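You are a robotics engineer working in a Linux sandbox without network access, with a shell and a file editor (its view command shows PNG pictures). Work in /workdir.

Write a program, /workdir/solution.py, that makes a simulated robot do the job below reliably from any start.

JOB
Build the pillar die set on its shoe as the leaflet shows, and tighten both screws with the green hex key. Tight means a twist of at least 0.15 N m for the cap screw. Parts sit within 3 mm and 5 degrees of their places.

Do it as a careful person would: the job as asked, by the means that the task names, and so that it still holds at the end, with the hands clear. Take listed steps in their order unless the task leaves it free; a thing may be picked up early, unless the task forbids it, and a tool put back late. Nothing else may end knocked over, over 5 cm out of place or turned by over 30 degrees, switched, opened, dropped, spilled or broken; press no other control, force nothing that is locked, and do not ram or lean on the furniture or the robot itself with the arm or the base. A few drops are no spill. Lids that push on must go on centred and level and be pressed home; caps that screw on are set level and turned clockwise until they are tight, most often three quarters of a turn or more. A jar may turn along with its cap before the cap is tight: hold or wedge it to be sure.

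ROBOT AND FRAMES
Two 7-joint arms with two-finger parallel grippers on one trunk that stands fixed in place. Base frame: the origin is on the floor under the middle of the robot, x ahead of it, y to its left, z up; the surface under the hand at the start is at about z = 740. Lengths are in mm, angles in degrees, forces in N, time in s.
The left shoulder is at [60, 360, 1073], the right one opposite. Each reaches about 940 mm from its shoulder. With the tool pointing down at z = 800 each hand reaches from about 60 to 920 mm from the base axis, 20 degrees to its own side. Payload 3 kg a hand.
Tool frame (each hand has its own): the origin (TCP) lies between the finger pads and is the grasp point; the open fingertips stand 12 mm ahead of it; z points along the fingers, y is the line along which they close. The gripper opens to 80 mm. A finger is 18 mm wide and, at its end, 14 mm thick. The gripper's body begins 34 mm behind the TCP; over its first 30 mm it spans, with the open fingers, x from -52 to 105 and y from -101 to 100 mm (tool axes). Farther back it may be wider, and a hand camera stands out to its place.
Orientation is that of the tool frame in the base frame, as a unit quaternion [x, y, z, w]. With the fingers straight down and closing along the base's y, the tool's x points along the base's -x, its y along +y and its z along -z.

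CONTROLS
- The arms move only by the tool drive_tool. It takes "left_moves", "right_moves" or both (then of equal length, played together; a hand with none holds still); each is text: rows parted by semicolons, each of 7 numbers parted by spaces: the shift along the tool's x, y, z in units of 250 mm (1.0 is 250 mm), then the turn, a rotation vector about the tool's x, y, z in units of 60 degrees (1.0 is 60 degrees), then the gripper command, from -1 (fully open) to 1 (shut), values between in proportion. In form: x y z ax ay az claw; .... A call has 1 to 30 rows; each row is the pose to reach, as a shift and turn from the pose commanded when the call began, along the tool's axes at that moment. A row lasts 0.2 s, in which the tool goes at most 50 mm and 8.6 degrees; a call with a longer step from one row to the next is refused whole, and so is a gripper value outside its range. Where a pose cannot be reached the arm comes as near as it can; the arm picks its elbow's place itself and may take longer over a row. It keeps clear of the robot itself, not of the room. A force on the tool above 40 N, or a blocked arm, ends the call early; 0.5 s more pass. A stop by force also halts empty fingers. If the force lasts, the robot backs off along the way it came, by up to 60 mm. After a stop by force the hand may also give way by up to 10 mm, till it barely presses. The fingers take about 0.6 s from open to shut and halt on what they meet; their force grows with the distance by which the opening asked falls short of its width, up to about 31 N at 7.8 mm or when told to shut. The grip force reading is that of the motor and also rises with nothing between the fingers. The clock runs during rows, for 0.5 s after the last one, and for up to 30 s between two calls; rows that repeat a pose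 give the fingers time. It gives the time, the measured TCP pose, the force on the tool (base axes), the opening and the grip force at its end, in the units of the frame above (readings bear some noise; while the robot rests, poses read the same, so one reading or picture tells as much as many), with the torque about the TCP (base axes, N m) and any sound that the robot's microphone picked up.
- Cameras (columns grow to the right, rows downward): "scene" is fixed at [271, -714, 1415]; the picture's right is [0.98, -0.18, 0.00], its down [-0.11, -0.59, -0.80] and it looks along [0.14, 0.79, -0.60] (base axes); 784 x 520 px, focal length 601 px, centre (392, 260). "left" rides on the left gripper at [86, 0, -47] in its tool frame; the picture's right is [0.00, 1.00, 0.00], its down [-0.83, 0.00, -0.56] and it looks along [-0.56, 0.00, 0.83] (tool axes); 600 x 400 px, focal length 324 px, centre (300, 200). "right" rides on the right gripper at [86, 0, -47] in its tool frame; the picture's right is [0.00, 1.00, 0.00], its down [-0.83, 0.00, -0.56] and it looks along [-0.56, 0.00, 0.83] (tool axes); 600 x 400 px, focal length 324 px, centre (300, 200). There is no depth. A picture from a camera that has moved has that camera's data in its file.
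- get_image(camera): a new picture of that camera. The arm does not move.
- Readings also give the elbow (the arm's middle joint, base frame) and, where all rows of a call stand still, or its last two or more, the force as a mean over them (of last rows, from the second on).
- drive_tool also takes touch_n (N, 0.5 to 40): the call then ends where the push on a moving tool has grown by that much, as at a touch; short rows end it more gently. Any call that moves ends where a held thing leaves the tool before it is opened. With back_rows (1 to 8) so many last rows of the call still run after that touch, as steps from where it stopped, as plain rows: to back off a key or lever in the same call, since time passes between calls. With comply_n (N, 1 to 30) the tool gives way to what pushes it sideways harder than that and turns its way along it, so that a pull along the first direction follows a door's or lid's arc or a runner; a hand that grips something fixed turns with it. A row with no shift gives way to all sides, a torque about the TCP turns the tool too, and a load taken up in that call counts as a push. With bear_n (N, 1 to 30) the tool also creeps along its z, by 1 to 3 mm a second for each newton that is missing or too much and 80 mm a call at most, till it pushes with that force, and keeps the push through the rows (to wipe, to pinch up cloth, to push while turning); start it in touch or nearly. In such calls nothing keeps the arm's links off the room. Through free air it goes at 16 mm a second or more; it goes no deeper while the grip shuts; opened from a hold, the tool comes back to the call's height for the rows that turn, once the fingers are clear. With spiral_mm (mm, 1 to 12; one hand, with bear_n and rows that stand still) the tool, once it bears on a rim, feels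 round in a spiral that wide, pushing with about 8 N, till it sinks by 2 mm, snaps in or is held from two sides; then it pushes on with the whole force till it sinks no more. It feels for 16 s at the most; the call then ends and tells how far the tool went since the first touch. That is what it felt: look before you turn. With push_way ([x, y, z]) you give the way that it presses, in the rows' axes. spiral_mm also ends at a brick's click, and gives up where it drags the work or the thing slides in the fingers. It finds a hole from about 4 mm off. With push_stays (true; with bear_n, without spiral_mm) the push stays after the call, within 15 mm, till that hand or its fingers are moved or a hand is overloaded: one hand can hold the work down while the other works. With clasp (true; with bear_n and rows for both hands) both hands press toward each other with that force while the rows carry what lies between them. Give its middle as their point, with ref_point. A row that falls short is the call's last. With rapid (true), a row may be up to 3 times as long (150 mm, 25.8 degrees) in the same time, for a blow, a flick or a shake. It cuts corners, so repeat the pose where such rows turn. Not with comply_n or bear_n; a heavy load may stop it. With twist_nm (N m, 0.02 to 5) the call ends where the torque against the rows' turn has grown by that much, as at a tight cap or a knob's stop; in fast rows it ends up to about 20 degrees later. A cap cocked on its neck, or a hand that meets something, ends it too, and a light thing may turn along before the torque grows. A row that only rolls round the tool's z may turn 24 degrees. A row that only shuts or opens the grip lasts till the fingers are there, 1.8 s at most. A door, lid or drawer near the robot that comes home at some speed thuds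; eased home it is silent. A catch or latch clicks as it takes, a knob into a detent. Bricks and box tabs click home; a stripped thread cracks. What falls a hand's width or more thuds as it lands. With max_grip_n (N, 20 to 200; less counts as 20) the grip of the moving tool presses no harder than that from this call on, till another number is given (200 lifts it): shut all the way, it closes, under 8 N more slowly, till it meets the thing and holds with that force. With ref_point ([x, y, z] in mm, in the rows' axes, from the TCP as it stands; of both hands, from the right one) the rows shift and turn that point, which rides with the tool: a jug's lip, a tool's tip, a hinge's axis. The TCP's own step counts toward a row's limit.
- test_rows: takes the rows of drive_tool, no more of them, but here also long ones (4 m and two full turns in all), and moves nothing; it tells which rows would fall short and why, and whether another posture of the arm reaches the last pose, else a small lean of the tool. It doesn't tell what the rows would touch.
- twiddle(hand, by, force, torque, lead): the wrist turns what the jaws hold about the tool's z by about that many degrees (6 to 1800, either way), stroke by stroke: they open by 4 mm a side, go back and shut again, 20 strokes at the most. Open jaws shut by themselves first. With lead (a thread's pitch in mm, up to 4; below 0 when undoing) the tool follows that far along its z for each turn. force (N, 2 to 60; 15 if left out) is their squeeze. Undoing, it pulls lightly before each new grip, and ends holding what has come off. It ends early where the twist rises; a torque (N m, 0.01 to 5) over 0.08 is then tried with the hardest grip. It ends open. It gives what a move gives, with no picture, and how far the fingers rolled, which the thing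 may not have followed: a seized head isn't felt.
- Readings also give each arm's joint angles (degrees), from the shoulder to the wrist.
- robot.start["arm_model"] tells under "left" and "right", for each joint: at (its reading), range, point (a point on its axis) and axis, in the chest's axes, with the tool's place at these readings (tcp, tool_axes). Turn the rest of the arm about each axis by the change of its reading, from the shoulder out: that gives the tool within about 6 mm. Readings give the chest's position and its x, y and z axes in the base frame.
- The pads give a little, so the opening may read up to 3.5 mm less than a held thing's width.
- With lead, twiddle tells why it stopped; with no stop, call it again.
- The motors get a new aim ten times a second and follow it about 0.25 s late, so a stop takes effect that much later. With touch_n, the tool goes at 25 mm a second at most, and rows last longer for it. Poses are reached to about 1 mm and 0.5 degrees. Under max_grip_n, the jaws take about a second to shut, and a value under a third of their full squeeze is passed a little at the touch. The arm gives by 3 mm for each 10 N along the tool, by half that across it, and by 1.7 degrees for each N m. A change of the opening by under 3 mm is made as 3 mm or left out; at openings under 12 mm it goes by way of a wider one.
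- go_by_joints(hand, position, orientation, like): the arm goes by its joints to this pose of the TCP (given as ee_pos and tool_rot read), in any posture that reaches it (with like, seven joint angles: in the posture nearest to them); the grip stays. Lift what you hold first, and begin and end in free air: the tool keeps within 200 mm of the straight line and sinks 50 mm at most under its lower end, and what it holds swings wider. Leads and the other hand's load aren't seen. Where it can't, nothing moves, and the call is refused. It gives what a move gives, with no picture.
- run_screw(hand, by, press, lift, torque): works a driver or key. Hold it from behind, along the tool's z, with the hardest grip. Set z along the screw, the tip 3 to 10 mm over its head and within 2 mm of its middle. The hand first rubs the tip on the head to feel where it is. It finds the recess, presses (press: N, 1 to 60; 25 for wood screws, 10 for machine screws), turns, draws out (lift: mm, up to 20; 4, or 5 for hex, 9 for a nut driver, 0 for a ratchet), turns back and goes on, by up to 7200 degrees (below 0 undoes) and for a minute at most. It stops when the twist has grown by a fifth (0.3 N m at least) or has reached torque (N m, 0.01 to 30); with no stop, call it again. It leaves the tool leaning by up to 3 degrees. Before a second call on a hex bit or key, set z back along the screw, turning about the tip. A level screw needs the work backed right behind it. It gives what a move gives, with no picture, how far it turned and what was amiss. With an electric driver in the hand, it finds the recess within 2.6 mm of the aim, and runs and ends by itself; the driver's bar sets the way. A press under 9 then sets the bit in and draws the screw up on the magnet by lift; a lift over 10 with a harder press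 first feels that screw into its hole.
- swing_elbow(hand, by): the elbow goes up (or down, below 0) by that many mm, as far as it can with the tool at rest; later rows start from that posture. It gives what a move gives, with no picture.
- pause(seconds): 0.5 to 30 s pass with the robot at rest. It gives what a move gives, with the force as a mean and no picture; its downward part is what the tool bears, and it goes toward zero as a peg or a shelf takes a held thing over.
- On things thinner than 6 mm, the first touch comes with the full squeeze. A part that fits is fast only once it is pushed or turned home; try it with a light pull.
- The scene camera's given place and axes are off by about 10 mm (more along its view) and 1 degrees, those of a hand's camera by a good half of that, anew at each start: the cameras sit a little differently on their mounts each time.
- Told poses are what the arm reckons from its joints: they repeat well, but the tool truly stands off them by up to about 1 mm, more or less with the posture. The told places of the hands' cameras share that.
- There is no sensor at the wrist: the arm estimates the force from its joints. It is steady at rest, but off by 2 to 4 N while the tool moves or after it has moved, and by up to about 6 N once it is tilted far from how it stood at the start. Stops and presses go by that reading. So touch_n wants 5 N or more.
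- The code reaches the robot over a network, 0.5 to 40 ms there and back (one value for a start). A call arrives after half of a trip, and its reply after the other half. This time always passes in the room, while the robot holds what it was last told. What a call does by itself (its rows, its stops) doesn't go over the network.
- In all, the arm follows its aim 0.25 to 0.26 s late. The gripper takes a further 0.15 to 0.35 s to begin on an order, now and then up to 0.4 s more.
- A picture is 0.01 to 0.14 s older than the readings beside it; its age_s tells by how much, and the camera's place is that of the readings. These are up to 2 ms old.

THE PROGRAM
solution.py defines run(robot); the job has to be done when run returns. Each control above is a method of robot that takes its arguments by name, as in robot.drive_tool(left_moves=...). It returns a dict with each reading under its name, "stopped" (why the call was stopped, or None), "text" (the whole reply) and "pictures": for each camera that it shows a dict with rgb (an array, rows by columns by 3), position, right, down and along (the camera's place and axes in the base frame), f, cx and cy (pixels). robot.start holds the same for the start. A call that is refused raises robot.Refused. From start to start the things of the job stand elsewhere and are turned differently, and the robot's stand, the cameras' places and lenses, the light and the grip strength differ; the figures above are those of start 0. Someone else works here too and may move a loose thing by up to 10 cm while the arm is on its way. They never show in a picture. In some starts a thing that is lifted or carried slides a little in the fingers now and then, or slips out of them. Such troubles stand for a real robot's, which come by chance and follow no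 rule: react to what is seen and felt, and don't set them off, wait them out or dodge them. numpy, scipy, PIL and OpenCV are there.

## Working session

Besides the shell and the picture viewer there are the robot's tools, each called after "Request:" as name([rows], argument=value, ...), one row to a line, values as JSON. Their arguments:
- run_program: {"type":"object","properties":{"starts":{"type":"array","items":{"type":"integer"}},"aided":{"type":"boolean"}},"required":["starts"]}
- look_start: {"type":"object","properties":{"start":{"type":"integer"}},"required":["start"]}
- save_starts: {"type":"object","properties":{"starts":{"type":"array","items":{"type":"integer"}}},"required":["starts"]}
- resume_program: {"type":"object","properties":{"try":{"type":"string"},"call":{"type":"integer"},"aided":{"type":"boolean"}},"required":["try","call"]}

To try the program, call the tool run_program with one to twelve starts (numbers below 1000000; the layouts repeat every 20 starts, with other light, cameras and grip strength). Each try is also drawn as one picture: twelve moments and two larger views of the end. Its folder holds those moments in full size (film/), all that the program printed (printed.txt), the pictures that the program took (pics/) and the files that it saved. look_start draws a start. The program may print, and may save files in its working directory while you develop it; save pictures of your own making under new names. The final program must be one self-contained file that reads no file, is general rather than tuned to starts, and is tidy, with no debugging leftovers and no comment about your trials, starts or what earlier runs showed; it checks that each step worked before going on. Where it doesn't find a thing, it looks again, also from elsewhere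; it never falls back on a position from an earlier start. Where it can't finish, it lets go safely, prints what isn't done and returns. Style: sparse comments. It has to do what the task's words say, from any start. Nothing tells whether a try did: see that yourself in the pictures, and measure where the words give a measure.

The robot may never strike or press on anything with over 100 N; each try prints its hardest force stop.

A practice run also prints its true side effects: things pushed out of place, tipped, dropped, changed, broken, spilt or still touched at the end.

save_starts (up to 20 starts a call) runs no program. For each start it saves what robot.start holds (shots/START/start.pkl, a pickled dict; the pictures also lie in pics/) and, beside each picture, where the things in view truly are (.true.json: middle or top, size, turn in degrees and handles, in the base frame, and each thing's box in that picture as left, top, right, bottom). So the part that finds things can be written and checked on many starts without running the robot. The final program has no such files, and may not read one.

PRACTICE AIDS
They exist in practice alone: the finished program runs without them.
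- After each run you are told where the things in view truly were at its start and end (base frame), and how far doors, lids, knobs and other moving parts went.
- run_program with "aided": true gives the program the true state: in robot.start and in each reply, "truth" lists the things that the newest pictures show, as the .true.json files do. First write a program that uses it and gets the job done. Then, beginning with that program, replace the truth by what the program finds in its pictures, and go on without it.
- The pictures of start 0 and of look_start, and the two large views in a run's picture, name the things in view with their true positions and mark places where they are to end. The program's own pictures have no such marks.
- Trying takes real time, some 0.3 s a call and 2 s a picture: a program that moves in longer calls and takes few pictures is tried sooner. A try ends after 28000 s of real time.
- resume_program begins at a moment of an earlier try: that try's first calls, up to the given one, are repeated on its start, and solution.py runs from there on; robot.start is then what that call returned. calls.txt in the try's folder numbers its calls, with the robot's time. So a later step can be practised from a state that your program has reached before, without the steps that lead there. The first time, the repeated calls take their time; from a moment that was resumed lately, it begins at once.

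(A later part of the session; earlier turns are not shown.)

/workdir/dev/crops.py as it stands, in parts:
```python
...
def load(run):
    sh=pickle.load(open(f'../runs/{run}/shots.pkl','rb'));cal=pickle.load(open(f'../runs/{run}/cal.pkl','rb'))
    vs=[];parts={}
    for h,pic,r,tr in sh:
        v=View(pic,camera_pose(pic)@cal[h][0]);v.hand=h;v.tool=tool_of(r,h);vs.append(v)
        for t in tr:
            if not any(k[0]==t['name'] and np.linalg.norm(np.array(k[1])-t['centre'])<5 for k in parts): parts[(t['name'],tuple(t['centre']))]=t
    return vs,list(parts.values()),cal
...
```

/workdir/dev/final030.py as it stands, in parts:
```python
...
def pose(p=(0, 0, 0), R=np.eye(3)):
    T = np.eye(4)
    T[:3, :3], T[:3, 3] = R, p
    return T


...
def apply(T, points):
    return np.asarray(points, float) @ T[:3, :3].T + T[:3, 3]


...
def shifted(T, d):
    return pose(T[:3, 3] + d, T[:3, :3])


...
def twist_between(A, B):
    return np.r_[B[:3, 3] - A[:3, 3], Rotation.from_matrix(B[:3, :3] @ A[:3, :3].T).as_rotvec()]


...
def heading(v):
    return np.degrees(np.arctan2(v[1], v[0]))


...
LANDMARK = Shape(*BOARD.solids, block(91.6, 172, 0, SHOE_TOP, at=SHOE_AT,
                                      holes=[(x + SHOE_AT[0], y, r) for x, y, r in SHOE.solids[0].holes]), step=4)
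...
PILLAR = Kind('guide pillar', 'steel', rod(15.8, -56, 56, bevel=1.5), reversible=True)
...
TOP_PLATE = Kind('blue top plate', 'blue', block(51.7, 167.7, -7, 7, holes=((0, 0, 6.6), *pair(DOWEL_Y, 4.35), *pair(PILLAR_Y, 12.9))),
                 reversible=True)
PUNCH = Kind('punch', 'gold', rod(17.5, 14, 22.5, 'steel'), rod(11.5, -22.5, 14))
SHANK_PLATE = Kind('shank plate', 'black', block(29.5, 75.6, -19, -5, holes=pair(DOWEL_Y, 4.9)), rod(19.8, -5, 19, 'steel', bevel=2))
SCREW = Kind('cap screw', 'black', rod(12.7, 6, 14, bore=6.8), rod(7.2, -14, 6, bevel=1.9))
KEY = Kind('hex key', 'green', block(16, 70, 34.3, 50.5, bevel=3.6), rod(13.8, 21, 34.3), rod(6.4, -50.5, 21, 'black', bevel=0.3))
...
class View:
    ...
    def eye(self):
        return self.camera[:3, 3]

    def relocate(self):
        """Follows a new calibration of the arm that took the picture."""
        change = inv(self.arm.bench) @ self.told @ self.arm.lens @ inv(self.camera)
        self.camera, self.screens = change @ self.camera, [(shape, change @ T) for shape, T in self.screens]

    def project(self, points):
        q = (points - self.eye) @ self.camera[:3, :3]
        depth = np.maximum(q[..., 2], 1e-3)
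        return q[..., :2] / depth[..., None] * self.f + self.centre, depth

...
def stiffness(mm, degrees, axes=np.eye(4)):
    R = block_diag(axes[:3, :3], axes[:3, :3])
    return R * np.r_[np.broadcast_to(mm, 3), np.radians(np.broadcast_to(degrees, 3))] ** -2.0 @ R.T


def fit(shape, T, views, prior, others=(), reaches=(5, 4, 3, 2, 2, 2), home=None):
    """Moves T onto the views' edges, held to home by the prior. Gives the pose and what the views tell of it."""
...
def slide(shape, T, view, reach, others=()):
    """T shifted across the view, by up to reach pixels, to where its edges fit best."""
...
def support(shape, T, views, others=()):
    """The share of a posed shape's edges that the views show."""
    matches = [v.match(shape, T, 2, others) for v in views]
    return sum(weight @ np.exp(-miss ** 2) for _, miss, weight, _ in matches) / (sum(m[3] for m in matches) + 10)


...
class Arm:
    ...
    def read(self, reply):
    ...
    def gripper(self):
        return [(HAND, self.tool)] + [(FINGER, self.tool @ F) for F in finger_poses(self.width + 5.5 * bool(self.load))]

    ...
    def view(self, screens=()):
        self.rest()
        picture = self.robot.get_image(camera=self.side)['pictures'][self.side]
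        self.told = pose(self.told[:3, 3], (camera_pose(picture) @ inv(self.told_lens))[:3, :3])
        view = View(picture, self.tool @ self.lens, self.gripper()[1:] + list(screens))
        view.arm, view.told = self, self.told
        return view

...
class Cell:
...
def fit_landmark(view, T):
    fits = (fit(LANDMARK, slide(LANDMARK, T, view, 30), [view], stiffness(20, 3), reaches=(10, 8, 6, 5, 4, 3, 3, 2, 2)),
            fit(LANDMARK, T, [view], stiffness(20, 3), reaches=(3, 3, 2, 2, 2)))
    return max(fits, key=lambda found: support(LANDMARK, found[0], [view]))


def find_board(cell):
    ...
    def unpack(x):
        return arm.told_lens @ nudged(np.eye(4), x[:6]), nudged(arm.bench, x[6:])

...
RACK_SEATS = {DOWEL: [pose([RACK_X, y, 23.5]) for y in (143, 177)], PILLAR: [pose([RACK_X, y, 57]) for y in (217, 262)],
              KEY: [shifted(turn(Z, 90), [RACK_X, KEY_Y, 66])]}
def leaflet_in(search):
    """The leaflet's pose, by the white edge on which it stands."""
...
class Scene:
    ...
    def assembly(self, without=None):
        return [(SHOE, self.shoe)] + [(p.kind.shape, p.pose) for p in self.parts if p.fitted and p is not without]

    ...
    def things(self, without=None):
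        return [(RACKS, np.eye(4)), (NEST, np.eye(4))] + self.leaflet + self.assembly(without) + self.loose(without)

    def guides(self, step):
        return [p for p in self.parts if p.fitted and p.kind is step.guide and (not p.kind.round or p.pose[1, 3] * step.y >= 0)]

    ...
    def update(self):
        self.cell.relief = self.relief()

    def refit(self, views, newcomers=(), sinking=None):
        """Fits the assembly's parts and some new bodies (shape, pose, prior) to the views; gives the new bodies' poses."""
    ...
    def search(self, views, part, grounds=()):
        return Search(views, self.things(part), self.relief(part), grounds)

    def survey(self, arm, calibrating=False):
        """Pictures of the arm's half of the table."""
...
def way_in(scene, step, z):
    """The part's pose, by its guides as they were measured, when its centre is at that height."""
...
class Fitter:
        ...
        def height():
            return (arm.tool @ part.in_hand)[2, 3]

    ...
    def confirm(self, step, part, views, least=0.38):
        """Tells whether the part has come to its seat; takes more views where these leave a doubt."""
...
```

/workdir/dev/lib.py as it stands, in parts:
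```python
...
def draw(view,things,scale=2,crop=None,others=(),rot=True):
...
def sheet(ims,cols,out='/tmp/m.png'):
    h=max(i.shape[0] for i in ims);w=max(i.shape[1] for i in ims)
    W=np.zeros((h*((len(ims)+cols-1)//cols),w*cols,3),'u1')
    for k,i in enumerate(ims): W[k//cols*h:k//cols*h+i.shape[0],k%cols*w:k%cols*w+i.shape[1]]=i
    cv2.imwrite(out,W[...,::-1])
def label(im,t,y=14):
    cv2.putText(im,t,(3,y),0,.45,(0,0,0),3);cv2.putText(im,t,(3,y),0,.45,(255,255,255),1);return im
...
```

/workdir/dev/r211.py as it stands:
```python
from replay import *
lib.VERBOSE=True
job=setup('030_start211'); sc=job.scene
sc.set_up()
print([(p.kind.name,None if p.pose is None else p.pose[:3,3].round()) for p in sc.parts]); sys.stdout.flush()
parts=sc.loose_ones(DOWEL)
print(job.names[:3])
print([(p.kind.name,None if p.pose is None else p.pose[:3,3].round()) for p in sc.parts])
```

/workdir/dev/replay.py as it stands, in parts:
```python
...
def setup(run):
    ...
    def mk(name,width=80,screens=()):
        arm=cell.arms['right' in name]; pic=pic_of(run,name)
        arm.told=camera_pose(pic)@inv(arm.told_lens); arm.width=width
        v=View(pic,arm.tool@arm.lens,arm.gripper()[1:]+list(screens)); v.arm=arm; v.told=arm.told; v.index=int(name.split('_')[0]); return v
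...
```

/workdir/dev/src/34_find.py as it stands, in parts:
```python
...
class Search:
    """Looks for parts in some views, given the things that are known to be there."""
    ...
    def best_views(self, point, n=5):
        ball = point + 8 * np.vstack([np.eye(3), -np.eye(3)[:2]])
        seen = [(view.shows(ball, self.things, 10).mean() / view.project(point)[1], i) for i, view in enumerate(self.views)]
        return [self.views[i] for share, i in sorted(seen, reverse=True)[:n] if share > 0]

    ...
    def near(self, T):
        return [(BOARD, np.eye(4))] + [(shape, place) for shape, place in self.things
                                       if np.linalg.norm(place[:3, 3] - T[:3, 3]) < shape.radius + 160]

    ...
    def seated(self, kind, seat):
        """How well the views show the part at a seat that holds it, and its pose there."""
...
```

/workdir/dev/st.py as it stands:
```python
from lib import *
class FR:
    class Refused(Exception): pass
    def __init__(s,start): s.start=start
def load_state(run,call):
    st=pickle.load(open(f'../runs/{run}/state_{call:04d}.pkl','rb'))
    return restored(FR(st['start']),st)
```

```bash
cd /workdir/dev; export OMP_NUM_THREADS=1; cat > r211b.py <<'E'
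from replay import *
lib.VERBOSE=True
job=setup('030_start211'); sc=job.scene; cell=job.cell
v0=find_board(cell); print(cell.arms[0].bench)
ims=[]
for n in job.names[:18]:
    v=job.mk(n); T,H=fit_landmark(v,np.eye(4)); print(n,round(support(LANDMARK,T,[v]),2),T[:3,3],Rotation.from_matrix(T[:3,:3]).as_rotvec(degrees=True), v.project(np.array([-10.,0,10]))[0])
    ims.append(cv2.resize(label(draw(v,[(LANDMARK,T)],1),n),None,fx=.66,fy=.66,interpolation=cv2.INTER_AREA))
sheet(ims[:16],4)
E
python3 r211b.py
```

```text
left t 0.0 at [522.5 132.  313.7] F [0. 0. 0.] w 80.0 q [ 21.  -5.   5. 125.   0.  60.  26.] 
right t 0.0 at [ 506.5 -277.6  351.4] F [0. 0. 0.] w 80.0 q [  5. -18.   5. 133.   2.  65.   9.] 
board 0 [549.17 -85.34  -0.  ] [549.64 -90.9   15.01] [0.7874863205371001, 0.37461394887285887]
[[  1.     0.     0.   549.64]
 [ -0.     1.     0.   -90.9 ]
 [  0.     0.     1.   752.  ]
 [  0.     0.     0.     1.  ]]
008_left 0.35 [10.23 -9.35  0.71] [-0.89  0.12 -0.58] [299.41 199.05]
012_left 0.52 [  0.03 -15.03  11.59] [-0.39 -0.38 -0.04] [300.04 200.5 ]
016_left 0.42 [ 5.69  5.94 -1.45] [-0.04  1.32 -0.08] [301.49 199.61]
019_left 0.56 [ 12.67 -12.42   9.86] [-0.31 -0.11  0.06] [300.6  200.86]
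023_left 0.35 [ 8.42 -6.92  1.47] [-1.58 -0.5  -0.97] [300.49 198.68]
026_left 0.38 [ 2.38  8.58 15.07] [-3.14  0.24  0.27] [137.28 175.32]
030_left 0.57 [  8.04 -12.72  12.85] [-0.31 -0.45  0.02] [246.56 292.98]
034_left 0.46 [-0.94  2.02 -2.61] [-0.06  0.41  0.16] [583.6  173.91]
038_left 0.44 [2.69 5.85 8.89] [-1.24 -1.74 -0.26] [186.55 334.91]
043_right 0.64 [ 6.99  0.15 -9.55] [-0.3  -0.72  0.1 ] [300.1 199.3]
047_right 0.71 [ 7.34  8.34 -8.  ] [ 0.73 -0.37 -0.01] [301.63 197.47]
050_right 0.76 [ 1.25  2.88 -8.87] [0.04 0.65 0.01] [302.1  198.52]
054_right 0.62 [ 9.78 -3.39 -6.44] [-0.56 -0.44 -0.07] [299.01 200.75]
057_right 0.78 [ 4.58 -1.56 -9.03] [-0.77  0.12  0.06] [300.98 201.62]
061_right 0.66 [  4.69  -1.32 -11.06] [-0.74  0.27  0.04] [434.26  57.86]
065_right 0.64 [ 9.4   7.37 -6.92] [ 0.59 -0.59 -0.  ] [398.1  292.93]
069_right 0.66 [ 0.47  4.64 -6.16] [ 0.37  0.51 -0.11] [ 37.41 259.47]
072_right 0.48 [12.41  3.49 -5.57] [ 1.14 -3.07 -0.01] [420.28 349.44]
```

View /tmp/m.png

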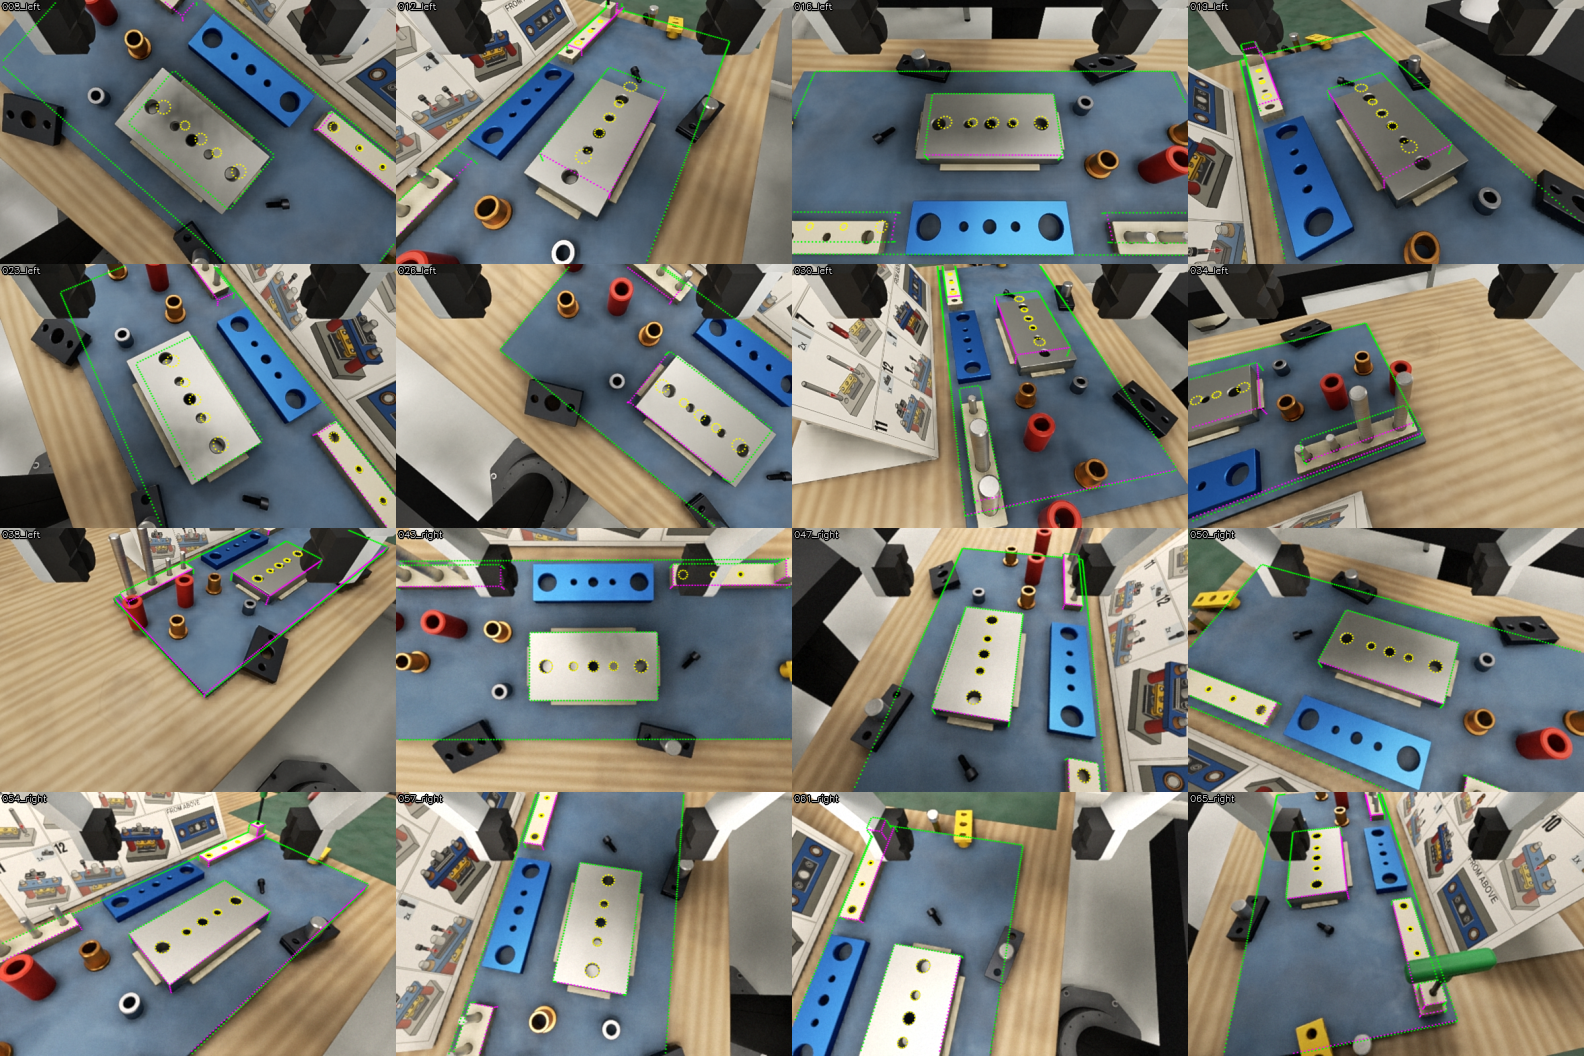

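```bash
cd /workdir/dev; export OMP_NUM_THREADS=1; grep -n "def slide" -A22 src/20_view*; grep -n "def support" -A22 src/20_view*; python3 - <<'E'
import glob
p=glob.glob('src/42_board*')[0]
s=open(p).read()
a=s[s.index('def fit_landmark'):s.index('def find_board')]
b='''def fit_landmark(view, T):
    """The board's pose near T and the fit's stiffness; tries other depths till the edges agree."""
    def merit(found):
        return support(LANDMARK, found[0], [view])

    best = fit(LANDMARK, T, [view], stiffness(20, 3), reaches=(3, 3, 2, 2, 2))
    for depth in (0, -11, 11, -22, 22):
        start = slide(LANDMARK, shifted(T, depth * view.camera[:3, 2]), view, 30)
        best = max(fit(LANDMARK, start, [view], stiffness(20, 3), reaches=(10, 8, 6, 5, 4, 3, 3, 2, 2)), best, key=merit)
        if merit(best) > 0.72:
            break
    return best


'''
open(p,'w').write(s.replace(a,b))
E
time python3 r211b.py
```

```text
150:def slide(shape, T, view, reach, others=()):
151-    """T shifted across the view, by up to reach pixels, to where its edges fit best."""
152-    P, uv, normal, _, _ = view.trace(shape, T, others)
153-    if len(P) < 4:
154-        return T
155-    some = slice(None, None, 1 + len(P) // 250)
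156-    grid = np.linspace(-reach, reach, 2 * int(reach / 1.5) + 1)
157-    shifts = np.stack(np.meshgrid(grid, grid), -1).reshape(-1, 2)
158-    s = view.strength(uv[some, None] + shifts, normal[some])
159-    du, dv = shifts[(s / (s + 0.06)).mean(0).argmax()]
160-    return shifted(T, view.camera[:3, :3] @ [du, dv, 0] * view.project(P.mean(0))[1] / view.f)
161-
162-
163-def support(shape, T, views, others=()):
164-    """The share of a posed shape's edges that the views show."""
165-    matches = [v.match(shape, T, 2, others) for v in views]
166-    return sum(weight @ np.exp(-miss ** 2) for _, miss, weight, _ in matches) / (sum(m[3] for m in matches) + 10)
163:def support(shape, T, views, others=()):
164-    """The share of a posed shape's edges that the views show."""
165-    matches = [v.match(shape, T, 2, others) for v in views]
166-    return sum(weight @ np.exp(-miss ** 2) for _, miss, weight, _ in matches) / (sum(m[3] for m in matches) + 10)
left t 0.0 at [522.5 132.  313.7] F [0. 0. 0.] w 80.0 q [ 21.  -5.   5. 125.   0.  60.  26.] 
right t 0.0 at [ 506.5 -277.6  351.4] F [0. 0. 0.] w 80.0 q [  5. -18.   5. 133.   2.  65.   9.] 
board 0 [549.17 -85.34  -0.  ] [549.64 -90.9   15.01] [0.7874863205371001, 0.37461394887285887]
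[[  1.     0.     0.   549.64]
 [ -0.     1.     0.   -90.9 ]
 [  0.     0.     1.   752.  ]
 [  0.     0.     0.     1.  ]]
008_left 0.8 [ 1.86 -0.96 15.94] [ 0.08 -0.19 -0.02] [299.41 199.05]
012_left 0.77 [ 0.02 12.72 11.46] [-0.28 -0.34  0.01] [300.04 200.5 ]
016_left 0.78 [16.1   1.51 12.73] [-0.14  0.2   0.  ] [301.49 199.61]
019_left 0.79 [12.71 13.64  9.66] [-0.33 -0.03  0.06] [300.6  200.86]
023_left 0.74 [ 1.04 -5.51 14.12] [ 0.04  0.07 -0.04] [300.49 198.68]
026_left 0.64 [ 2.09 -0.83 15.77] [ 0.17  0.05 -0.06] [137.28 175.32]
030_left 0.81 [ 8.03 13.81 12.22] [-0.29 -0.18  0.01] [246.56 292.98]
034_left 0.68 [15.97 -2.58 11.4 ] [-0.06  0.22  0.01] [583.6  173.91]
038_left 0.53 [-2.08  8.62 12.1 ] [-0.58 -1.09 -0.06] [186.55 334.91]
043_right 0.64 [ 6.99  0.15 -9.55] [-0.3  -0.72  0.1 ] [300.1 199.3]
047_right 0.71 [ 7.34  8.34 -8.  ] [ 0.73 -0.37 -0.01] [301.63 197.47]
050_right 0.76 [ 1.25  2.88 -8.87] [0.04 0.65 0.01] [302.1  198.52]
054_right 0.62 [ 9.78 -3.39 -6.44] [-0.56 -0.44 -0.07] [299.01 200.75]
057_right 0.78 [ 4.58 -1.56 -9.03] [-0.77  0.12  0.06] [300.98 201.62]
061_right 0.66 [  4.7   -1.32 -11.08] [-0.75  0.27  0.04] [434.26  57.86]
065_right 0.64 [ 9.4   7.37 -6.92] [ 0.59 -0.59 -0.  ] [398.1  292.93]
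069_right 0.66 [ 0.48  4.64 -6.16] [ 0.37  0.51 -0.11] [ 37.41 259.47]
072_right 0.48 [15.57  5.32 -6.53] [ 0.66 -1.97 -0.51] [420.28 349.44]
real	0m6.819s
user	0m6.811s
sys	0m0.287s
```

```bash
cd /workdir/dev; export OMP_NUM_THREADS=1; cat > rcal.py <<'E'
from replay import *
for run in sys.argv[1:]:
    t=time.time(); job=setup(run); sc=job.scene; cell=job.cell
    try:
        find_board(cell); out=[]
        for arm in cell.arms:
            vs=sc.survey(arm,True); d=twist_between(arm.told_lens,arm.lens)
            s=[support(LANDMARK,np.eye(4),[v]) for v in vs]
            out.append(f'{d[:3].round(1)} {arm.bench[:3,3].round(1)} med {np.median(s[:5]):.2f} min {min(s[:5]):.2f} n{len(vs)}')
        print(run,*out,round(time.time()-t),flush=True)
    except Exception as e: print(run,repr(e),flush=True)
E
(python3 rcal.py $(cd ../runs; ls -d 030_*) > /tmp/c1.txt 2>&1 &); python3 rcal.py $(cd ../runs; ls -d 028_*) > /tmp/c2.txt 2>&1; sleep 5; cat /tmp/c1.txt /tmp/c2.txt
```

```text
030_start201 [-1.6 -0.2 -7.2] [555.4  59.7 751.9] med 0.73 min 0.70 n9 [-1.9 -7.7 11.2] [556.7  59.4 751.8] med 0.78 min 0.77 n9 6
030_start202 [-1.  -2.   0.2] [ 504.9 -140.5  752.1] med 0.73 min 0.66 n9 [  4.6   1.7 -12.9] [ 504.8 -140.8  751.9] med 0.65 min 0.53 n9 7
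   other aim 061_right 27
   other aim 061_right 159
   other aim 061_right 199
   other aim 061_right 136
030_start204 [-1.2  1.2 -0.2] [454.1 -88.6 751.8] med 0.72 min 0.68 n9 [-14.8  -1.1   7.7] [453.9 -88.7 751.9] med 0.75 min 0.68 n5 6
030_start206 [-2.5 -2.5 -1.9] [455.4 -38.8 752. ] med 0.69 min 0.61 n9 [ 8.2 -2.7 -6.3] [455.4 -38.9 751.8] med 0.65 min 0.56 n9 8
   other aim 061_right 156
   other aim 061_right 166
   other aim 061_right 283
   other aim 061_right 287
030_start209 [-7.8  2.3 -0.4] [504.4  61.2 752. ] med 0.72 min 0.60 n9 [-9.6  0.5 12.7] [504.3  61.9 752. ] med 0.74 min 0.63 n5 7
   other aim 062_right 148
   other aim 062_right 145
   other aim 062_right 253
   other aim 062_right 263
030_start210 [-1.3  3.4  2.5] [556.4   9.5 752.2] med 0.71 min 0.69 n9 [ 12.   -0.4 -15.8] [556.2  10.3 751.9] med 0.78 min 0.75 n5 6
   other aim 030_left 28
   other aim 030_left 196
   other aim 030_left 305
   no view right ['030_left']
   no view right ['030_left']
   no view right ['030_left']
   no view right ['030_left']
   no view right ['030_left']
   no view right ['030_left']
   no view right ['030_left']
   no view right ['030_left']
   no view right ['030_left']
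   no view right ['030_left']
   no view right ['030_left']
   no view right ['030_left']
   no view right ['030_left']
   no view right ['030_left']
   no view right ['030_left']
030_start211 Lost('the right camera could not be calibrated')
030_start214 [-2.9  1.2  5.8] [454.4  61.  752.2] med 0.79 min 0.69 n9 [ 3.3  4.2 -5.4] [453.7  61.9 752.1] med 0.74 min 0.66 n9 7
030_start216 [-0.9 -1.3  1.5] [504.3  58.8 752. ] med 0.72 min 0.65 n9 [-5.3  0.9  6.1] [504.   59.2 751.9] med 0.70 min 0.63 n9 7
030_start217 [-2.  -3.5 -0.9] [ 457.3 -140.2  752.1] med 0.73 min 0.64 n9 [-4.  -4.1  0.6] [ 456.9 -139.7  751.7] med 0.68 min 0.57 n9 7
028_start180 [ 0.5  4.6 -0. ] [505.   10.4 752.1] med 0.71 min 0.61 n9 [-3.5 -1.3  4.2] [504.7   9.7 752. ] med 0.70 min 0.68 n9 6
028_start183 [-3.6 -5.6  3.2] [604.   10.5 752.1] med 0.73 min 0.56 n9 [5.5 6.  6.9] [603.7  10.3 751.9] med 0.74 min 0.69 n9 6
028_start185 [-2.8  1.4 -6.2] [455.8 -89.5 752. ] med 0.76 min 0.68 n9 [2.4 0.5 1.7] [456.1 -89.1 752. ] med 0.77 min 0.66 n9 7
028_start187 [-1.3  6.7 -0.4] [455.8  61.2 752. ] med 0.65 min 0.58 n9 [-2.  -5.8  1.7] [455.5  62.4 751.9] med 0.63 min 0.61 n9 9
028_start189 [10.9 -5.3 -9.7] [504.4  58.1 752.2] med 0.69 min 0.55 n9 [-2.  -2.3  1. ] [504.3  58.4 751.9] med 0.68 min 0.62 n9 8
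028_start192 [-2.9 -4.3  1.7] [655.4 -39.5 752.2] med 0.69 min 0.44 n9 [ 4.4  6.  -2.3] [655.8 -39.5 751.7] med 0.71 min 0.56 n9 7
028_start193 [-7.6 -3.1  6.4] [ 455.5 -141.6  752.1] med 0.77 min 0.56 n9 [-5.  -2.1  7.5] [ 456.3 -141.1  751.9] med 0.76 min 0.60 n9 7
028_start195 [ 3.2 -0.3 -7.1] [504.  -39.1 751.9] med 0.78 min 0.73 n9 [-11.3  -0.5  14.1] [503.5 -39.4 751.7] med 0.70 min 0.61 n9 7
028_start198 [-0.4  3.2  0.5] [456.3 -38.5 752. ] med 0.73 min 0.66 n9 [ 6.8 -1.9 -9.5] [456.  -38.2 751.7] med 0.76 min 0.72 n9 6
028_start199 [ 0.6 -0.9  0.6] [555.8   9.5 752. ] med 0.79 min 0.72 n9 [3.1 5.3 5.5] [555.9  10.1 751.8] med 0.71 min 0.68 n9 6
```

```bash
cd /workdir/dev; export OMP_NUM_THREADS=1; python3 - <<'E'
import glob
p=glob.glob('src/42_board*')[0]
s=open(p).read()
a=s[s.index('    arm.lens, arm.bench = unpack(result.x)'):]
b='''    for arm.lens, arm.bench in (unpack(result.x), (arm.lens, arm.bench)):
        pass
'''
note=[l for l in a.splitlines() if 'note(' in l][0]
b='''    before = arm.lens, arm.bench
    adopt(*unpack(result.x))
'''+note+'''
    agree = np.median([support(LANDMARK, np.eye(4), [v]) for v in views]) > 0.48
    if not agree:
        adopt(*before)
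    return agree
'''
s=s.replace(a,b)
s=s.replace('''    result = least_squares(misses, np.zeros(12)''','''    def adopt(lens, bench):
        arm.lens, arm.bench = lens, bench
        for v in views:
            v.relocate()

    result = least_squares(misses, np.zeros(12)''')
s=s.replace('"""Finds where the arm\'s camera truly sits and where the board lies, and corrects the views."""','"""Finds where the arm\'s camera truly sits and where the board lies; tells whether the corrected views then agree."""')
open(p,'w').write(s)
p=glob.glob('src/50_job*')[0]
s=open(p).read()
a='''            if height() < min(lowest + 3, step.entry - 1) or attempt and height() < step.entry - 6:
'''
b='''            # A sleeve that binds on its pillar is let go: drawing it back would pull the pillar out.
            sleeve = step.guide is PILLAR and part.kind.round
            if height() < min(lowest + 3, step.entry - 1) or (attempt or sleeve) and height() < step.entry - 6:
'''
assert a in s
open(p,'w').write(s.replace(a,b))
E
sed -i 's/off>25/off>45/' replay.py
cat > r214b.py <<'E'
from replay import *
lib.VERBOSE=True
job=setup('030_start214'); sc=job.scene; cell=job.cell
for a,(l,b,g) in zip(cell.arms,(C:=pickle.load(open('/tmp/c214.pkl','rb')))[0]): a.lens,a.bench,a.gain=l,b,g
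sc.shoe=C[1]
for step in job.steps[:-1]:
    part=[p for p in sc.parts if p.kind is step.kind and not p.fitted][0]
    part.pose=way_in(sc,step,step.seat); part.fitted=True; step.part=part
    if step.kind in (TOP_PLATE,SHANK_PLATE,SCREW,PUNCH): part.pose=shifted(part.pose,[0,-1.5 if step.kind is TOP_PLATE else 0,0])
sc.update(); step=job.steps[-1]; part=[p for p in sc.parts if p.kind is SCREW and not p.fitted][0]
sc.refit([job.mk('620_left',40),job.mk('622_right')]); sc.refit([job.mk('655_left',27),job.mk('658_right')])
sc.refit([job.mk('733_left',10),job.mk('736_right')])
print([(p.kind.name,p.pose[:3,3]) for p in sc.parts if p.fitted and p.kind in (PILLAR,TOP_PLATE,SHANK_PLATE,SCREW)])
own=job.mk('757_left',27); side=job.mk('759_right',80,cell.arms[0].gripper())
for first_,more in (([own,side],['763_left','767_left']),([],['770_left','773_left']),([],['773_left','776_left'])):
    vs=[job.mk(n,27) for n in more]; sc.close_views=lambda *a: vs
    print(job.fitter.confirm(step,part,first_)); part.fitted=False
seat=way_in(sc,step,step.seat); ims=[]
for v in [own,side]+[job.mk(n,27) for n in ('763_left','767_left','770_left','773_left','776_left','780_right')]:
    print(v.index,support(SCREW.shape,seat,[v],sc.assembly()))
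    ims.append(label(draw(v,[(SCREW.shape,seat),(SHANK_PLATE.shape,sc.guides(step)[0].pose)],4,(v.project(seat[:3,3]+8*Z)[0],48),sc.assembly()),str(v.index)))
sheet(ims,4)
E
(timeout 200 python3 -u r211.py > /tmp/211.txt 2>&1 &) ; python3 r214b.py 2>&1 | cut -c1-250; sleep 20; cut -c1-200 /tmp/211.txt
```

```text
left t 0.0 at [396.2 336.  316.6] F [0. 0. 0.] w 80.0 q [  3. -38.   1. 155.   1.  64.   4.] 
right t 0.0 at [541.2  -6.8 283.9] F [0. 0. 0.] w 80.0 q [ 31.  10.   5. 111.  -1.  59.  37.] 
   adjust cams [(620, array([ 0.03, -0.08, -0.49,  0.08,  0.1 , -0.01])), (622, array([ 0.26,  0.07, -0.97,  0.03,  0.19,  0.05]))]
   refit [(' plate', 1.4, 0.4), ('spring', 2.1, 1.1), ('bridge', 0.8, 0.3), ('e bush', 0.9, 0.6), (' plate', 0.9, 0.5)]
   adjust cams [(655, array([-0.28, -0.11, -0.36, -0.05,  0.09,  0.06])), (658, array([ 0.21,  0.46, -1.03,  0.03,  0.24,  0.02]))]
   refit [('e bush', 0.2, 0.8), (' screw', 1.2, 0.5)]
   adjust cams [(733, array([-0.82,  0.23, -0.55,  0.06,  0.02, -0.12])), (736, array([ 0.48,  0.39, -0.48,  0.07,  0.11,  0.06]))]
   refit [('e bush', 0.3, 1.2)]
[('guide pillar', array([-25.15,  64.12,  59.02])), ('guide pillar', array([-25.37, -64.18,  58.99])), ('blue top plate', array([-26.5 ,  -0.58,  85.05])), ('shank plate', array([-25.83,  -0.35, 111.03])), ('cap screw', array([-26.04,  26.15, 104.93]
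   adjust cams [(757, array([-0.22,  0.5 , -0.04,  0.  , -0.06,  0.08])), (759, array([-1.28,  1.24, -0.55,  0.02, -0.13, -0.04]))]
confirm cap screw on the right 0.33 [-24.89 -27.97 105.71] lean [ 0.1  -0.89] yaw -0.6 profile [(106, 0.33), (108, 0.22), (111, 0.23), (114, 0.24), (117, 0.21)]
   adjust cams [(757, array([-0.09,  0.08,  0.03, -0.01, -0.03,  0.  ])), (759, array([-0.62,  0.4 , -0.1 , -0.02, -0.09, -0.04])), (763, array([-0.91,  0.82,  0.9 , -0.11, -0.19,  0.  ])), (767, array([-1.34,  0.5 , -0.  , -0.03, -0.2 , -0.07]))]
confirm cap screw on the right 0.31 [-25.35 -27.57 105.43] lean [-0.2  -0.57] yaw -0.6 profile [(105, 0.31), (108, 0.25), (111, 0.22), (114, 0.23), (117, 0.24)]
False
   adjust cams [(770, array([-1.34,  0.62,  0.15, -0.06, -0.24, -0.06])), (773, array([-0.94,  0.62,  0.81, -0.08, -0.18, -0.02]))]
confirm cap screw on the right 0.31 [-26.24 -27.63 104.57] lean [-0.3  -0.15] yaw -0.6 profile [(105, 0.31), (107, 0.22), (112, 0.23), (113, 0.18), (117, 0.21)]
   adjust cams [(770, array([-0.28,  0.11, -0.04, -0.01, -0.06, -0.01])), (773, array([-0.31,  0.16,  0.19, -0.03, -0.06, -0.01])), (770, array([-0.28,  0.11, -0.04, -0.01, -0.06, -0.01])), (773, array([-0.31,  0.16,  0.19, -0.03, -0.06, -0.01]))]
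confirm cap screw on the right 0.3 [-26.16 -27.5  104.42] lean [-1.05  0.  ] yaw -0.6 profile [(104, 0.3), (107, 0.22), (112, 0.26), (113, 0.21), (117, 0.19)]
False
   adjust cams [(773, array([-0.94,  0.62,  0.81, -0.08, -0.18, -0.02])), (776, array([-1.13,  1.27, -0.97, -0.17, -0.16, -0.05]))]
confirm cap screw on the right 0.39 [-25.02 -26.58 105.23] lean [-0.14  0.2 ] yaw -0.6 profile [(105, 0.39), (107, 0.39), (111, 0.25), (114, 0.22), (116, 0.17)]
   adjust cams [(773, array([-0.31,  0.16,  0.19, -0.03, -0.06, -0.01])), (776, array([-0.24,  0.28, -0.27, -0.03, -0.06, -0.03])), (773, array([-0.31,  0.16,  0.19, -0.03, -0.06, -0.01])), (776, array([-0.24,  0.28, -0.27, -0.03, -0.06, -0.03]))]
confirm cap screw on the right 0.62 [-24.58 -26.43 105.21] lean [1.33 0.55] yaw -0.7 profile [(105, 0.62), (107, 0.4), (111, 0.28), (114, 0.23), (116, 0.2)]
   adjust cams [(773, array([ 0.13, -0.54, -0.39,  0.07,  0.05, -0.01])), (776, array([ 0.51, -0.72,  0.27,  0.05,  0.08,  0.05])), (773, array([ 0.13, -0.54, -0.39,  0.07,  0.05, -0.01])), (776, array([ 0.51, -0.72,  0.27,  0.05,  0.08,  0.05]))]
   refit [('pillar', 0.3, 0.8), ('pillar', 0.4, 1.2), (' plate', 1.4, 0.9), ('spring', 1.2, 1.3), ('e bush', 0.9, 0.6), ('e bush', 1.2, 0.8)]
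True
757 0.16260543813666545
759 0.19317235177327985
763 0.21863332844081854
767 0.1924041887267458
770 0.27919162532307906
773 0.23848016486401688
776 0.26656368809499714
780 0.21973563665938015
left t 0.0 at [522.5 132.  313.7] F [0. 0. 0.] w 80.0 q [ 21.  -5.   5. 125.   0.  60.  26.] 
right t 0.0 at [ 506.5 -277.6  351.4] F [0. 0. 0.] w 80.0 q [  5. -18.   5. 133.   2.  65.   9.] 
board 0 [549.17 -85.34  -0.  ] [549.64 -90.9   15.01] [0.7874863205371001, 0.37461394887285887]
calibrated left 5 of 5 [-0.14  4.95 16.11  0.22 -0.04 -0.13] bench [555.29 -89.04 752.13] [-0.1  -0.04  0.07] rms 0.59
calibrated left 9 of 9 [-0.02  4.92 15.99  0.24 -0.06 -0.08] bench [555.31 -89.09 752.28] [-0.09 -0.06  0.02] rms 0.86
calibrated right 5 of 5 [ 0.54  3.22 -9.46  0.67  0.31  0.04] bench [555.83 -88.52 751.85] [ 0.01 -0.11  0.08] rms 0.5
calibrated right 9 of 9 [ 0.58  3.28 -9.53  0.67  0.3   0.11] bench [555.83 -88.63 751.86] [ 0.   -0.13  0.01] rms 0.64
leaflet 0.7321049 [150. -20. -12.] 0.0
spot hex key 0 None [8, 12, 16, 19, 23, 26, 30, 34, 38, 43, 47, 50, 54, 57, 61, 65, 69, 72]
racked guide pillar 0.75 [101.95 217.27  56.27] 0.1
racked guide pillar 0.73 [102.19 262.37  57.47] 0.5
racked dowel 0.62 [102.19 143.16  22.67] 0.2
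racked dowel 0.58 [102.35 177.48  23.39] 0.2
spot blue top plate 0.86 (array([92.09,  0.16,  6.95]), 0.0) [8, 12, 16, 19, 23, 26, 30, 34, 38, 43, 47, 50, 54, 57, 61, 65, 69, 72]
spot spring 0.84 (array([ 30.04, 196.59,  25.1 ]), 0.0) [8, 12, 16, 19, 23, 26, 30, 34, 38, 43, 47, 50, 54, 57, 61, 65, 69, 72]
spot spring 0.78 (array([ 39.98, 288.28,  25.04]), 0.0) [8, 12, 16, 19, 23, 26, 30, 34, 38, 43, 47, 50, 54, 57, 61, 65, 69, 72]
spot stripper bridge 0.89 (array([ -25.89, -301.59,    5.38]), 12.5) [8, 12, 16, 19, 23, 26, 30, 34, 38, 43, 47, 50, 54, 57, 61, 65, 69, 72]
spot guide bush 0.8 (array([ 23.98, 132.4 ,  15.02]), 0.0) [8, 12, 16, 19, 23, 26, 30, 34, 38, 43, 47, 50, 54, 57, 61, 65, 69, 72]
spot guide bush 0.68 (array([-18.05, 250.38,  15.05]), 0.0) [8, 12, 16, 19, 23, 26, 30, 34, 38, 43, 47, 50, 54, 57, 61, 65, 69, 72]
```

View /tmp/m.png

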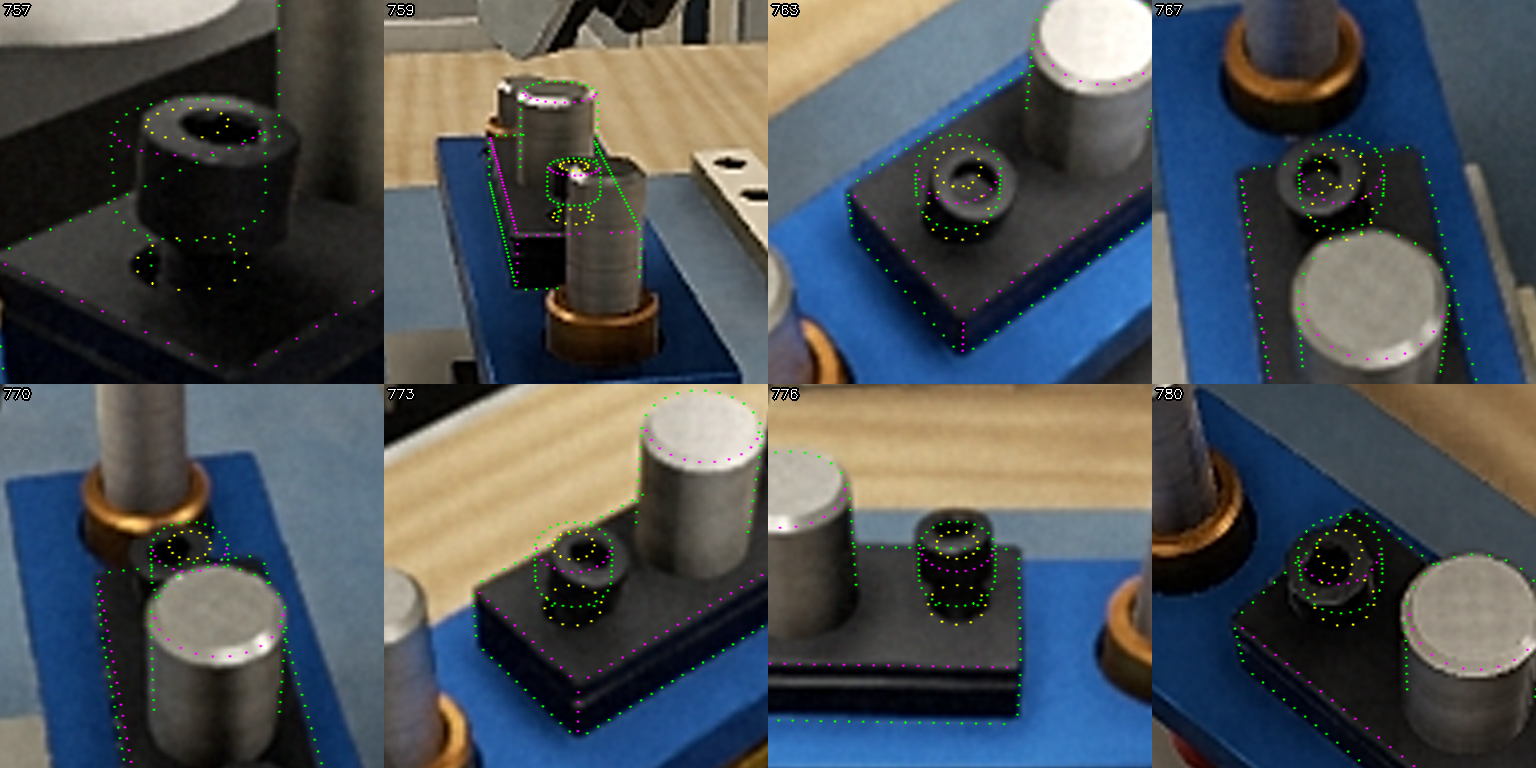

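```bash
cd /workdir/dev; grep -n "def wobbles" -A14 src/*.py; grep -n "def is_seated" -A10 src/*.py; grep -n "def seated" -A16 src/34_find.py; grep -n "wobbles" src/*.py; cut -c1-160 /tmp/211.txt | tail -n +17; grep -h "hex key" ../runs/02[456]_start{111,131,171,122,140}/log.txt 2>/dev/null| grep -E "racked|spot" | cut -c1-120 | head -20
```

```text
src/34_find.py:203:def wobbles(kind, seat):
src/34_find.py-204-    """The seat and, for the key, the poses to which it may lean in its holder."""
src/34_find.py-205-    foot = pose((kind.bottom + 10) * Z)
src/34_find.py-206-    return [seat] + [seat @ foot @ turn(turn(Z, way)[:3, 0], lean) @ inv(foot)
src/34_find.py-207-                     for lean, apart in ((2.5, 45), (5, 24)) for way in range(0, 360, apart) if kind is KEY]
src/34_find.py-208-
src/34_find.py-209-
src/34_find.py-210-def is_seated(kind, T, seat):
src/34_find.py-211-    foot = kind.bottom * Z
src/34_find.py-212-    return np.linalg.norm(apply(T, foot) - apply(seat, foot)) < 2.5 and angle(T[:3, 2], seat[:3, 2]) < 8
src/34_find.py-213-
src/34_find.py-214-
src/34_find.py-215-def misfit(kind, A, B):
src/34_find.py-216-    """How far two placements of a part differ in mm and degrees, its symmetry aside."""
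src/34_find.py-217-    mm = np.linalg.norm(A[:3, 3] - B[:3, 3])
src/34_find.py:210:def is_seated(kind, T, seat):
src/34_find.py-211-    foot = kind.bottom * Z
src/34_find.py-212-    return np.linalg.norm(apply(T, foot) - apply(seat, foot)) < 2.5 and angle(T[:3, 2], seat[:3, 2]) < 8
src/34_find.py-213-
src/34_find.py-214-
src/34_find.py-215-def misfit(kind, A, B):
src/34_find.py-216-    """How far two placements of a part differ in mm and degrees, its symmetry aside."""
src/34_find.py-217-    mm = np.linalg.norm(A[:3, 3] - B[:3, 3])
src/34_find.py-218-    if kind.round:
src/34_find.py-219-        degrees = angle(A[:3, 2], B[:3, 2])
src/34_find.py-220-        return mm, min(degrees, 180 - degrees) if kind.reversible else degrees
174:    def seated(self, kind, seat):
175-        """How well the views show the part at a seat that holds it, and its pose there."""
176-        views, best = self.best_views(apply(seat, 0.7 * kind.top * Z)), (0, seat)
177-        for yaw in sorted(range(-84, 91, 12), key=abs) if kind is KEY else [0]:
178-            for start in wobbles(kind, seat @ turn(Z, yaw)) if best[0] < LIKELY else ():
179-                T = fit(kind.shape, start, views, stiffness(1, [1, 1, 4]), self.near(seat), (3, 3, 2, 2))[0]
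180-                best = max(best, (support(kind.shape, T, views, self.near(T)), T), key=first)
181-        return best
182-
183-    def absent(self, kind, T):
184-        views = [v for v in self.views if v.project(T[:3, 3])[1] < 380 and v.shows(apply(T, kind.flesh), self.things, 12).mean() > 0.85]
185-        if not views:
186-            return False
187-        T = fit(kind.shape, T, views, stiffness(1.5, 3), self.near(T), (3, 2))[0]
188-        return support(kind.shape, T, views, self.near(T)) < 0.27
189-
190-    def find(self, kind, middle=(0, 0), reach=(270, 420), hints=()):
src/34_find.py:178:            for start in wobbles(kind, seat @ turn(Z, yaw)) if best[0] < LIKELY else ():
src/34_find.py:203:def wobbles(kind, seat):
src/50_job.py:140:            starts = wobbles(part.kind, seat) + [way_in(scene, step, z) for z in np.arange(step.seat + 3, step.entry + 1, 3)]
spot stripper bridge 0.89 (array([ -25.89, -301.59,    5.38]), 12.5) [8, 12, 16, 19, 23, 26, 30, 34, 38, 43, 47, 50, 54, 57, 61, 65, 69, 72]
spot guide bush 0.8 (array([ 23.98, 132.4 ,  15.02]), 0.0) [8, 12, 16, 19, 23, 26, 30, 34, 38, 43, 47, 50, 54, 57, 61, 65, 69, 72]
spot guide bush 0.68 (array([-18.05, 250.38,  15.05]), 0.0) [8, 12, 16, 19, 23, 26, 30, 34, 38, 43, 47, 50, 54, 57, 61, 65, 69, 72]
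spot shank plate 0.85 (array([-128.17, -100.16,   19.02]), 0.0) [8, 12, 16, 19, 23, 26, 30, 34, 38, 43, 47, 50, 54, 57, 61, 65, 69, 72]
spot die plate 0.79 (array([-138.58,  177.93,    4.39]), 14.7) [8, 12, 16, 19, 23, 26, 30, 34, 38, 43, 47, 50, 54, 57, 61, 65, 69, 72]
spot punch 0.71 (array([  21.2 , -297.32,   10.49]), 0.0) [8, 12, 16, 19, 23, 26, 30, 34, 38, 43, 47, 50, 54, 57, 61, 65, 69, 72]
spot cap screw 0.85 (array([ -18.23, -136.89,    5.48]), 82.2) [8, 12, 16, 19, 23, 26, 30, 34, 38, 43, 47, 50, 54, 57, 61, 65, 69, 72]
spot cap screw 0.73 (array([  37.73, -322.38,   -6.52]), 82.2) [8, 12, 16, 19, 23, 26, 30, 34, 38, 43, 47, 50, 54, 57, 61, 65, 69, 72]
spot die button 0.83 (array([-59.16, 127.18,  10.  ]), 0.0) [8, 12, 16, 19, 23, 26, 30, 34, 38, 43, 47, 50, 54, 57, 61, 65, 69, 72]
[('hex key', None), ('guide pillar', array([102., 217.,  56.])), ('guide pillar', array([102., 262.,  57.])), ('dowel', array([102., 143.,  23.])), ('dowel', ar
spot hex key 0 None [77, 81, 84, 88, 91]
   no view right ['095_left']
   no view right ['095_left']
   no view right ['095_left']
   no view right ['095_left']
   no view right ['095_left']
spot hex key 0 None [77, 81, 84, 88, 91]
   no view right ['095_left']
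   no view right ['095_left']
spot hex key 0 None []
   no view right ['095_left']
   no view right ['095_left']
spot hex key 0 None []
   other aim 095_left 2357
   other aim 095_left 2357
spot hex key 0 None []
   no view right ['095_left']
   no view right ['095_left']
spot hex key 0 None []
   other aim 095_left 680
   other aim 095_left 680
spot hex key 0 None []
   no view right ['095_left']
   no view right ['095_left']
spot hex key 0 None []
   other aim 095_left 402
   other aim 095_left 402
spot hex key 0 None []
   no view right ['095_left']
   no view right ['095_left']
spot hex key 0 None []
   no view right ['095_left']
   no view right ['095_left']
   no view right ['095_left']
   no view right ['095_left']
   no view right ['095_left']
['095_left', '098_left', '102_left']
[('hex key', None), ('guide pillar', array([102., 217.,  56.])), ('guide pillar', array([102., 262.,  57.])), ('dowel', array([102., 143.,  23.])), ('dowel', ar
 114.0 c60 racked hex key 0.61 [ 101.93 -262.     65.84] 0.4
 104.4 c59 racked hex key 0.59 [ 101.97 -262.     66.23] 0.6
 117.2 c59 racked hex key 0.68 [ 101.96 -261.76   65.99] 0.2
 112.7 c59 racked hex key 0.7 [ 102.24 -262.17   66.25] 0.3
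```

```bash
cd /workdir/dev; export OMP_NUM_THREADS=1; grep -n "def best_views" -A12 src/34_find.py; cat > r211c.py <<'E'
from replay import *
job=setup('030_start211'); sc=job.scene; cell=job.cell
ov=find_board(cell); views=sc.survey(cell.arms[0],True)+sc.survey(cell.arms[1],True)
ov.relocate(); sc.leaflet=leaflet_in(Search(views+[ov],sc.things(),None))
S=sc.search(views,sc.key); seat=RACK_SEATS[KEY][0]
m,T=S.seated(KEY,seat); print(m,T[:3,3],heading(T[:3,0]))
vs=S.best_views(apply(seat,0.7*KEY.top*Z)); print([(v.index,round(support(KEY.shape,T,[v],S.near(T)),2)) for v in vs])
sheet([label(draw(v,[(KEY.shape,T)],2,(v.project(T[:3,3]+15*Z)[0],95),S.near(T)),str(v.index)) for v in vs],4)
more=[job.mk(n) for n in job.names if 'right' in n and int(n[:3])<180]
print([v.index for v in more], sc.search(more,sc.key).seated(KEY,seat)[0])
E
python3 r211c.py; grep -n "^LIKELY\|LIKELY.*=" src/*.py | head -3
```

```text
90:    def best_views(self, point, n=5):
91-        ball = point + 8 * np.vstack([np.eye(3), -np.eye(3)[:2]])
92-        seen = [(view.shows(ball, self.things, 10).mean() / view.project(point)[1], i) for i, view in enumerate(self.views)]
93-        return [self.views[i] for share, i in sorted(seen, reverse=True)[:n] if share > 0]
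94-
95-    def coloured(self, kind, flesh, views):
96-        """The likeness and the weight of the views, summed over each set of a part's inner points."""
97-        sums = [self.mean(colour, flesh[..., kind.flesh_colours == colour, :], views) for colour in set(kind.flesh_colours)]
98-        return sum(total.sum(-1) for total, _ in sums), sum(count.sum(-1) for _, count in sums)
99-
100-    def lay(self, kind, turns, spots, views):
101-        """Lowers the part, in each of the turns, onto each of its spots; gives the best pose of each turn and its score."""
102-        hulls = kind.skin[::max(len(kind.skin) // 70, 1)] @ turns.transpose(0, 2, 1)
0.46047328624384426 [ 102.1  -262.18   66.5 ] 90.3328773221464
[(65, 0.54), (69, 0.48), (19, 0.06), (72, 0.6)]
[107, 110, 114, 117, 120, 164, 167, 170, 174, 177] 0.6098097242484991
src/34_find.py:4:SURE, CLEAR, LIKELY, DOUBTFUL = 0.6, 0.55, 0.47, 0.4
```

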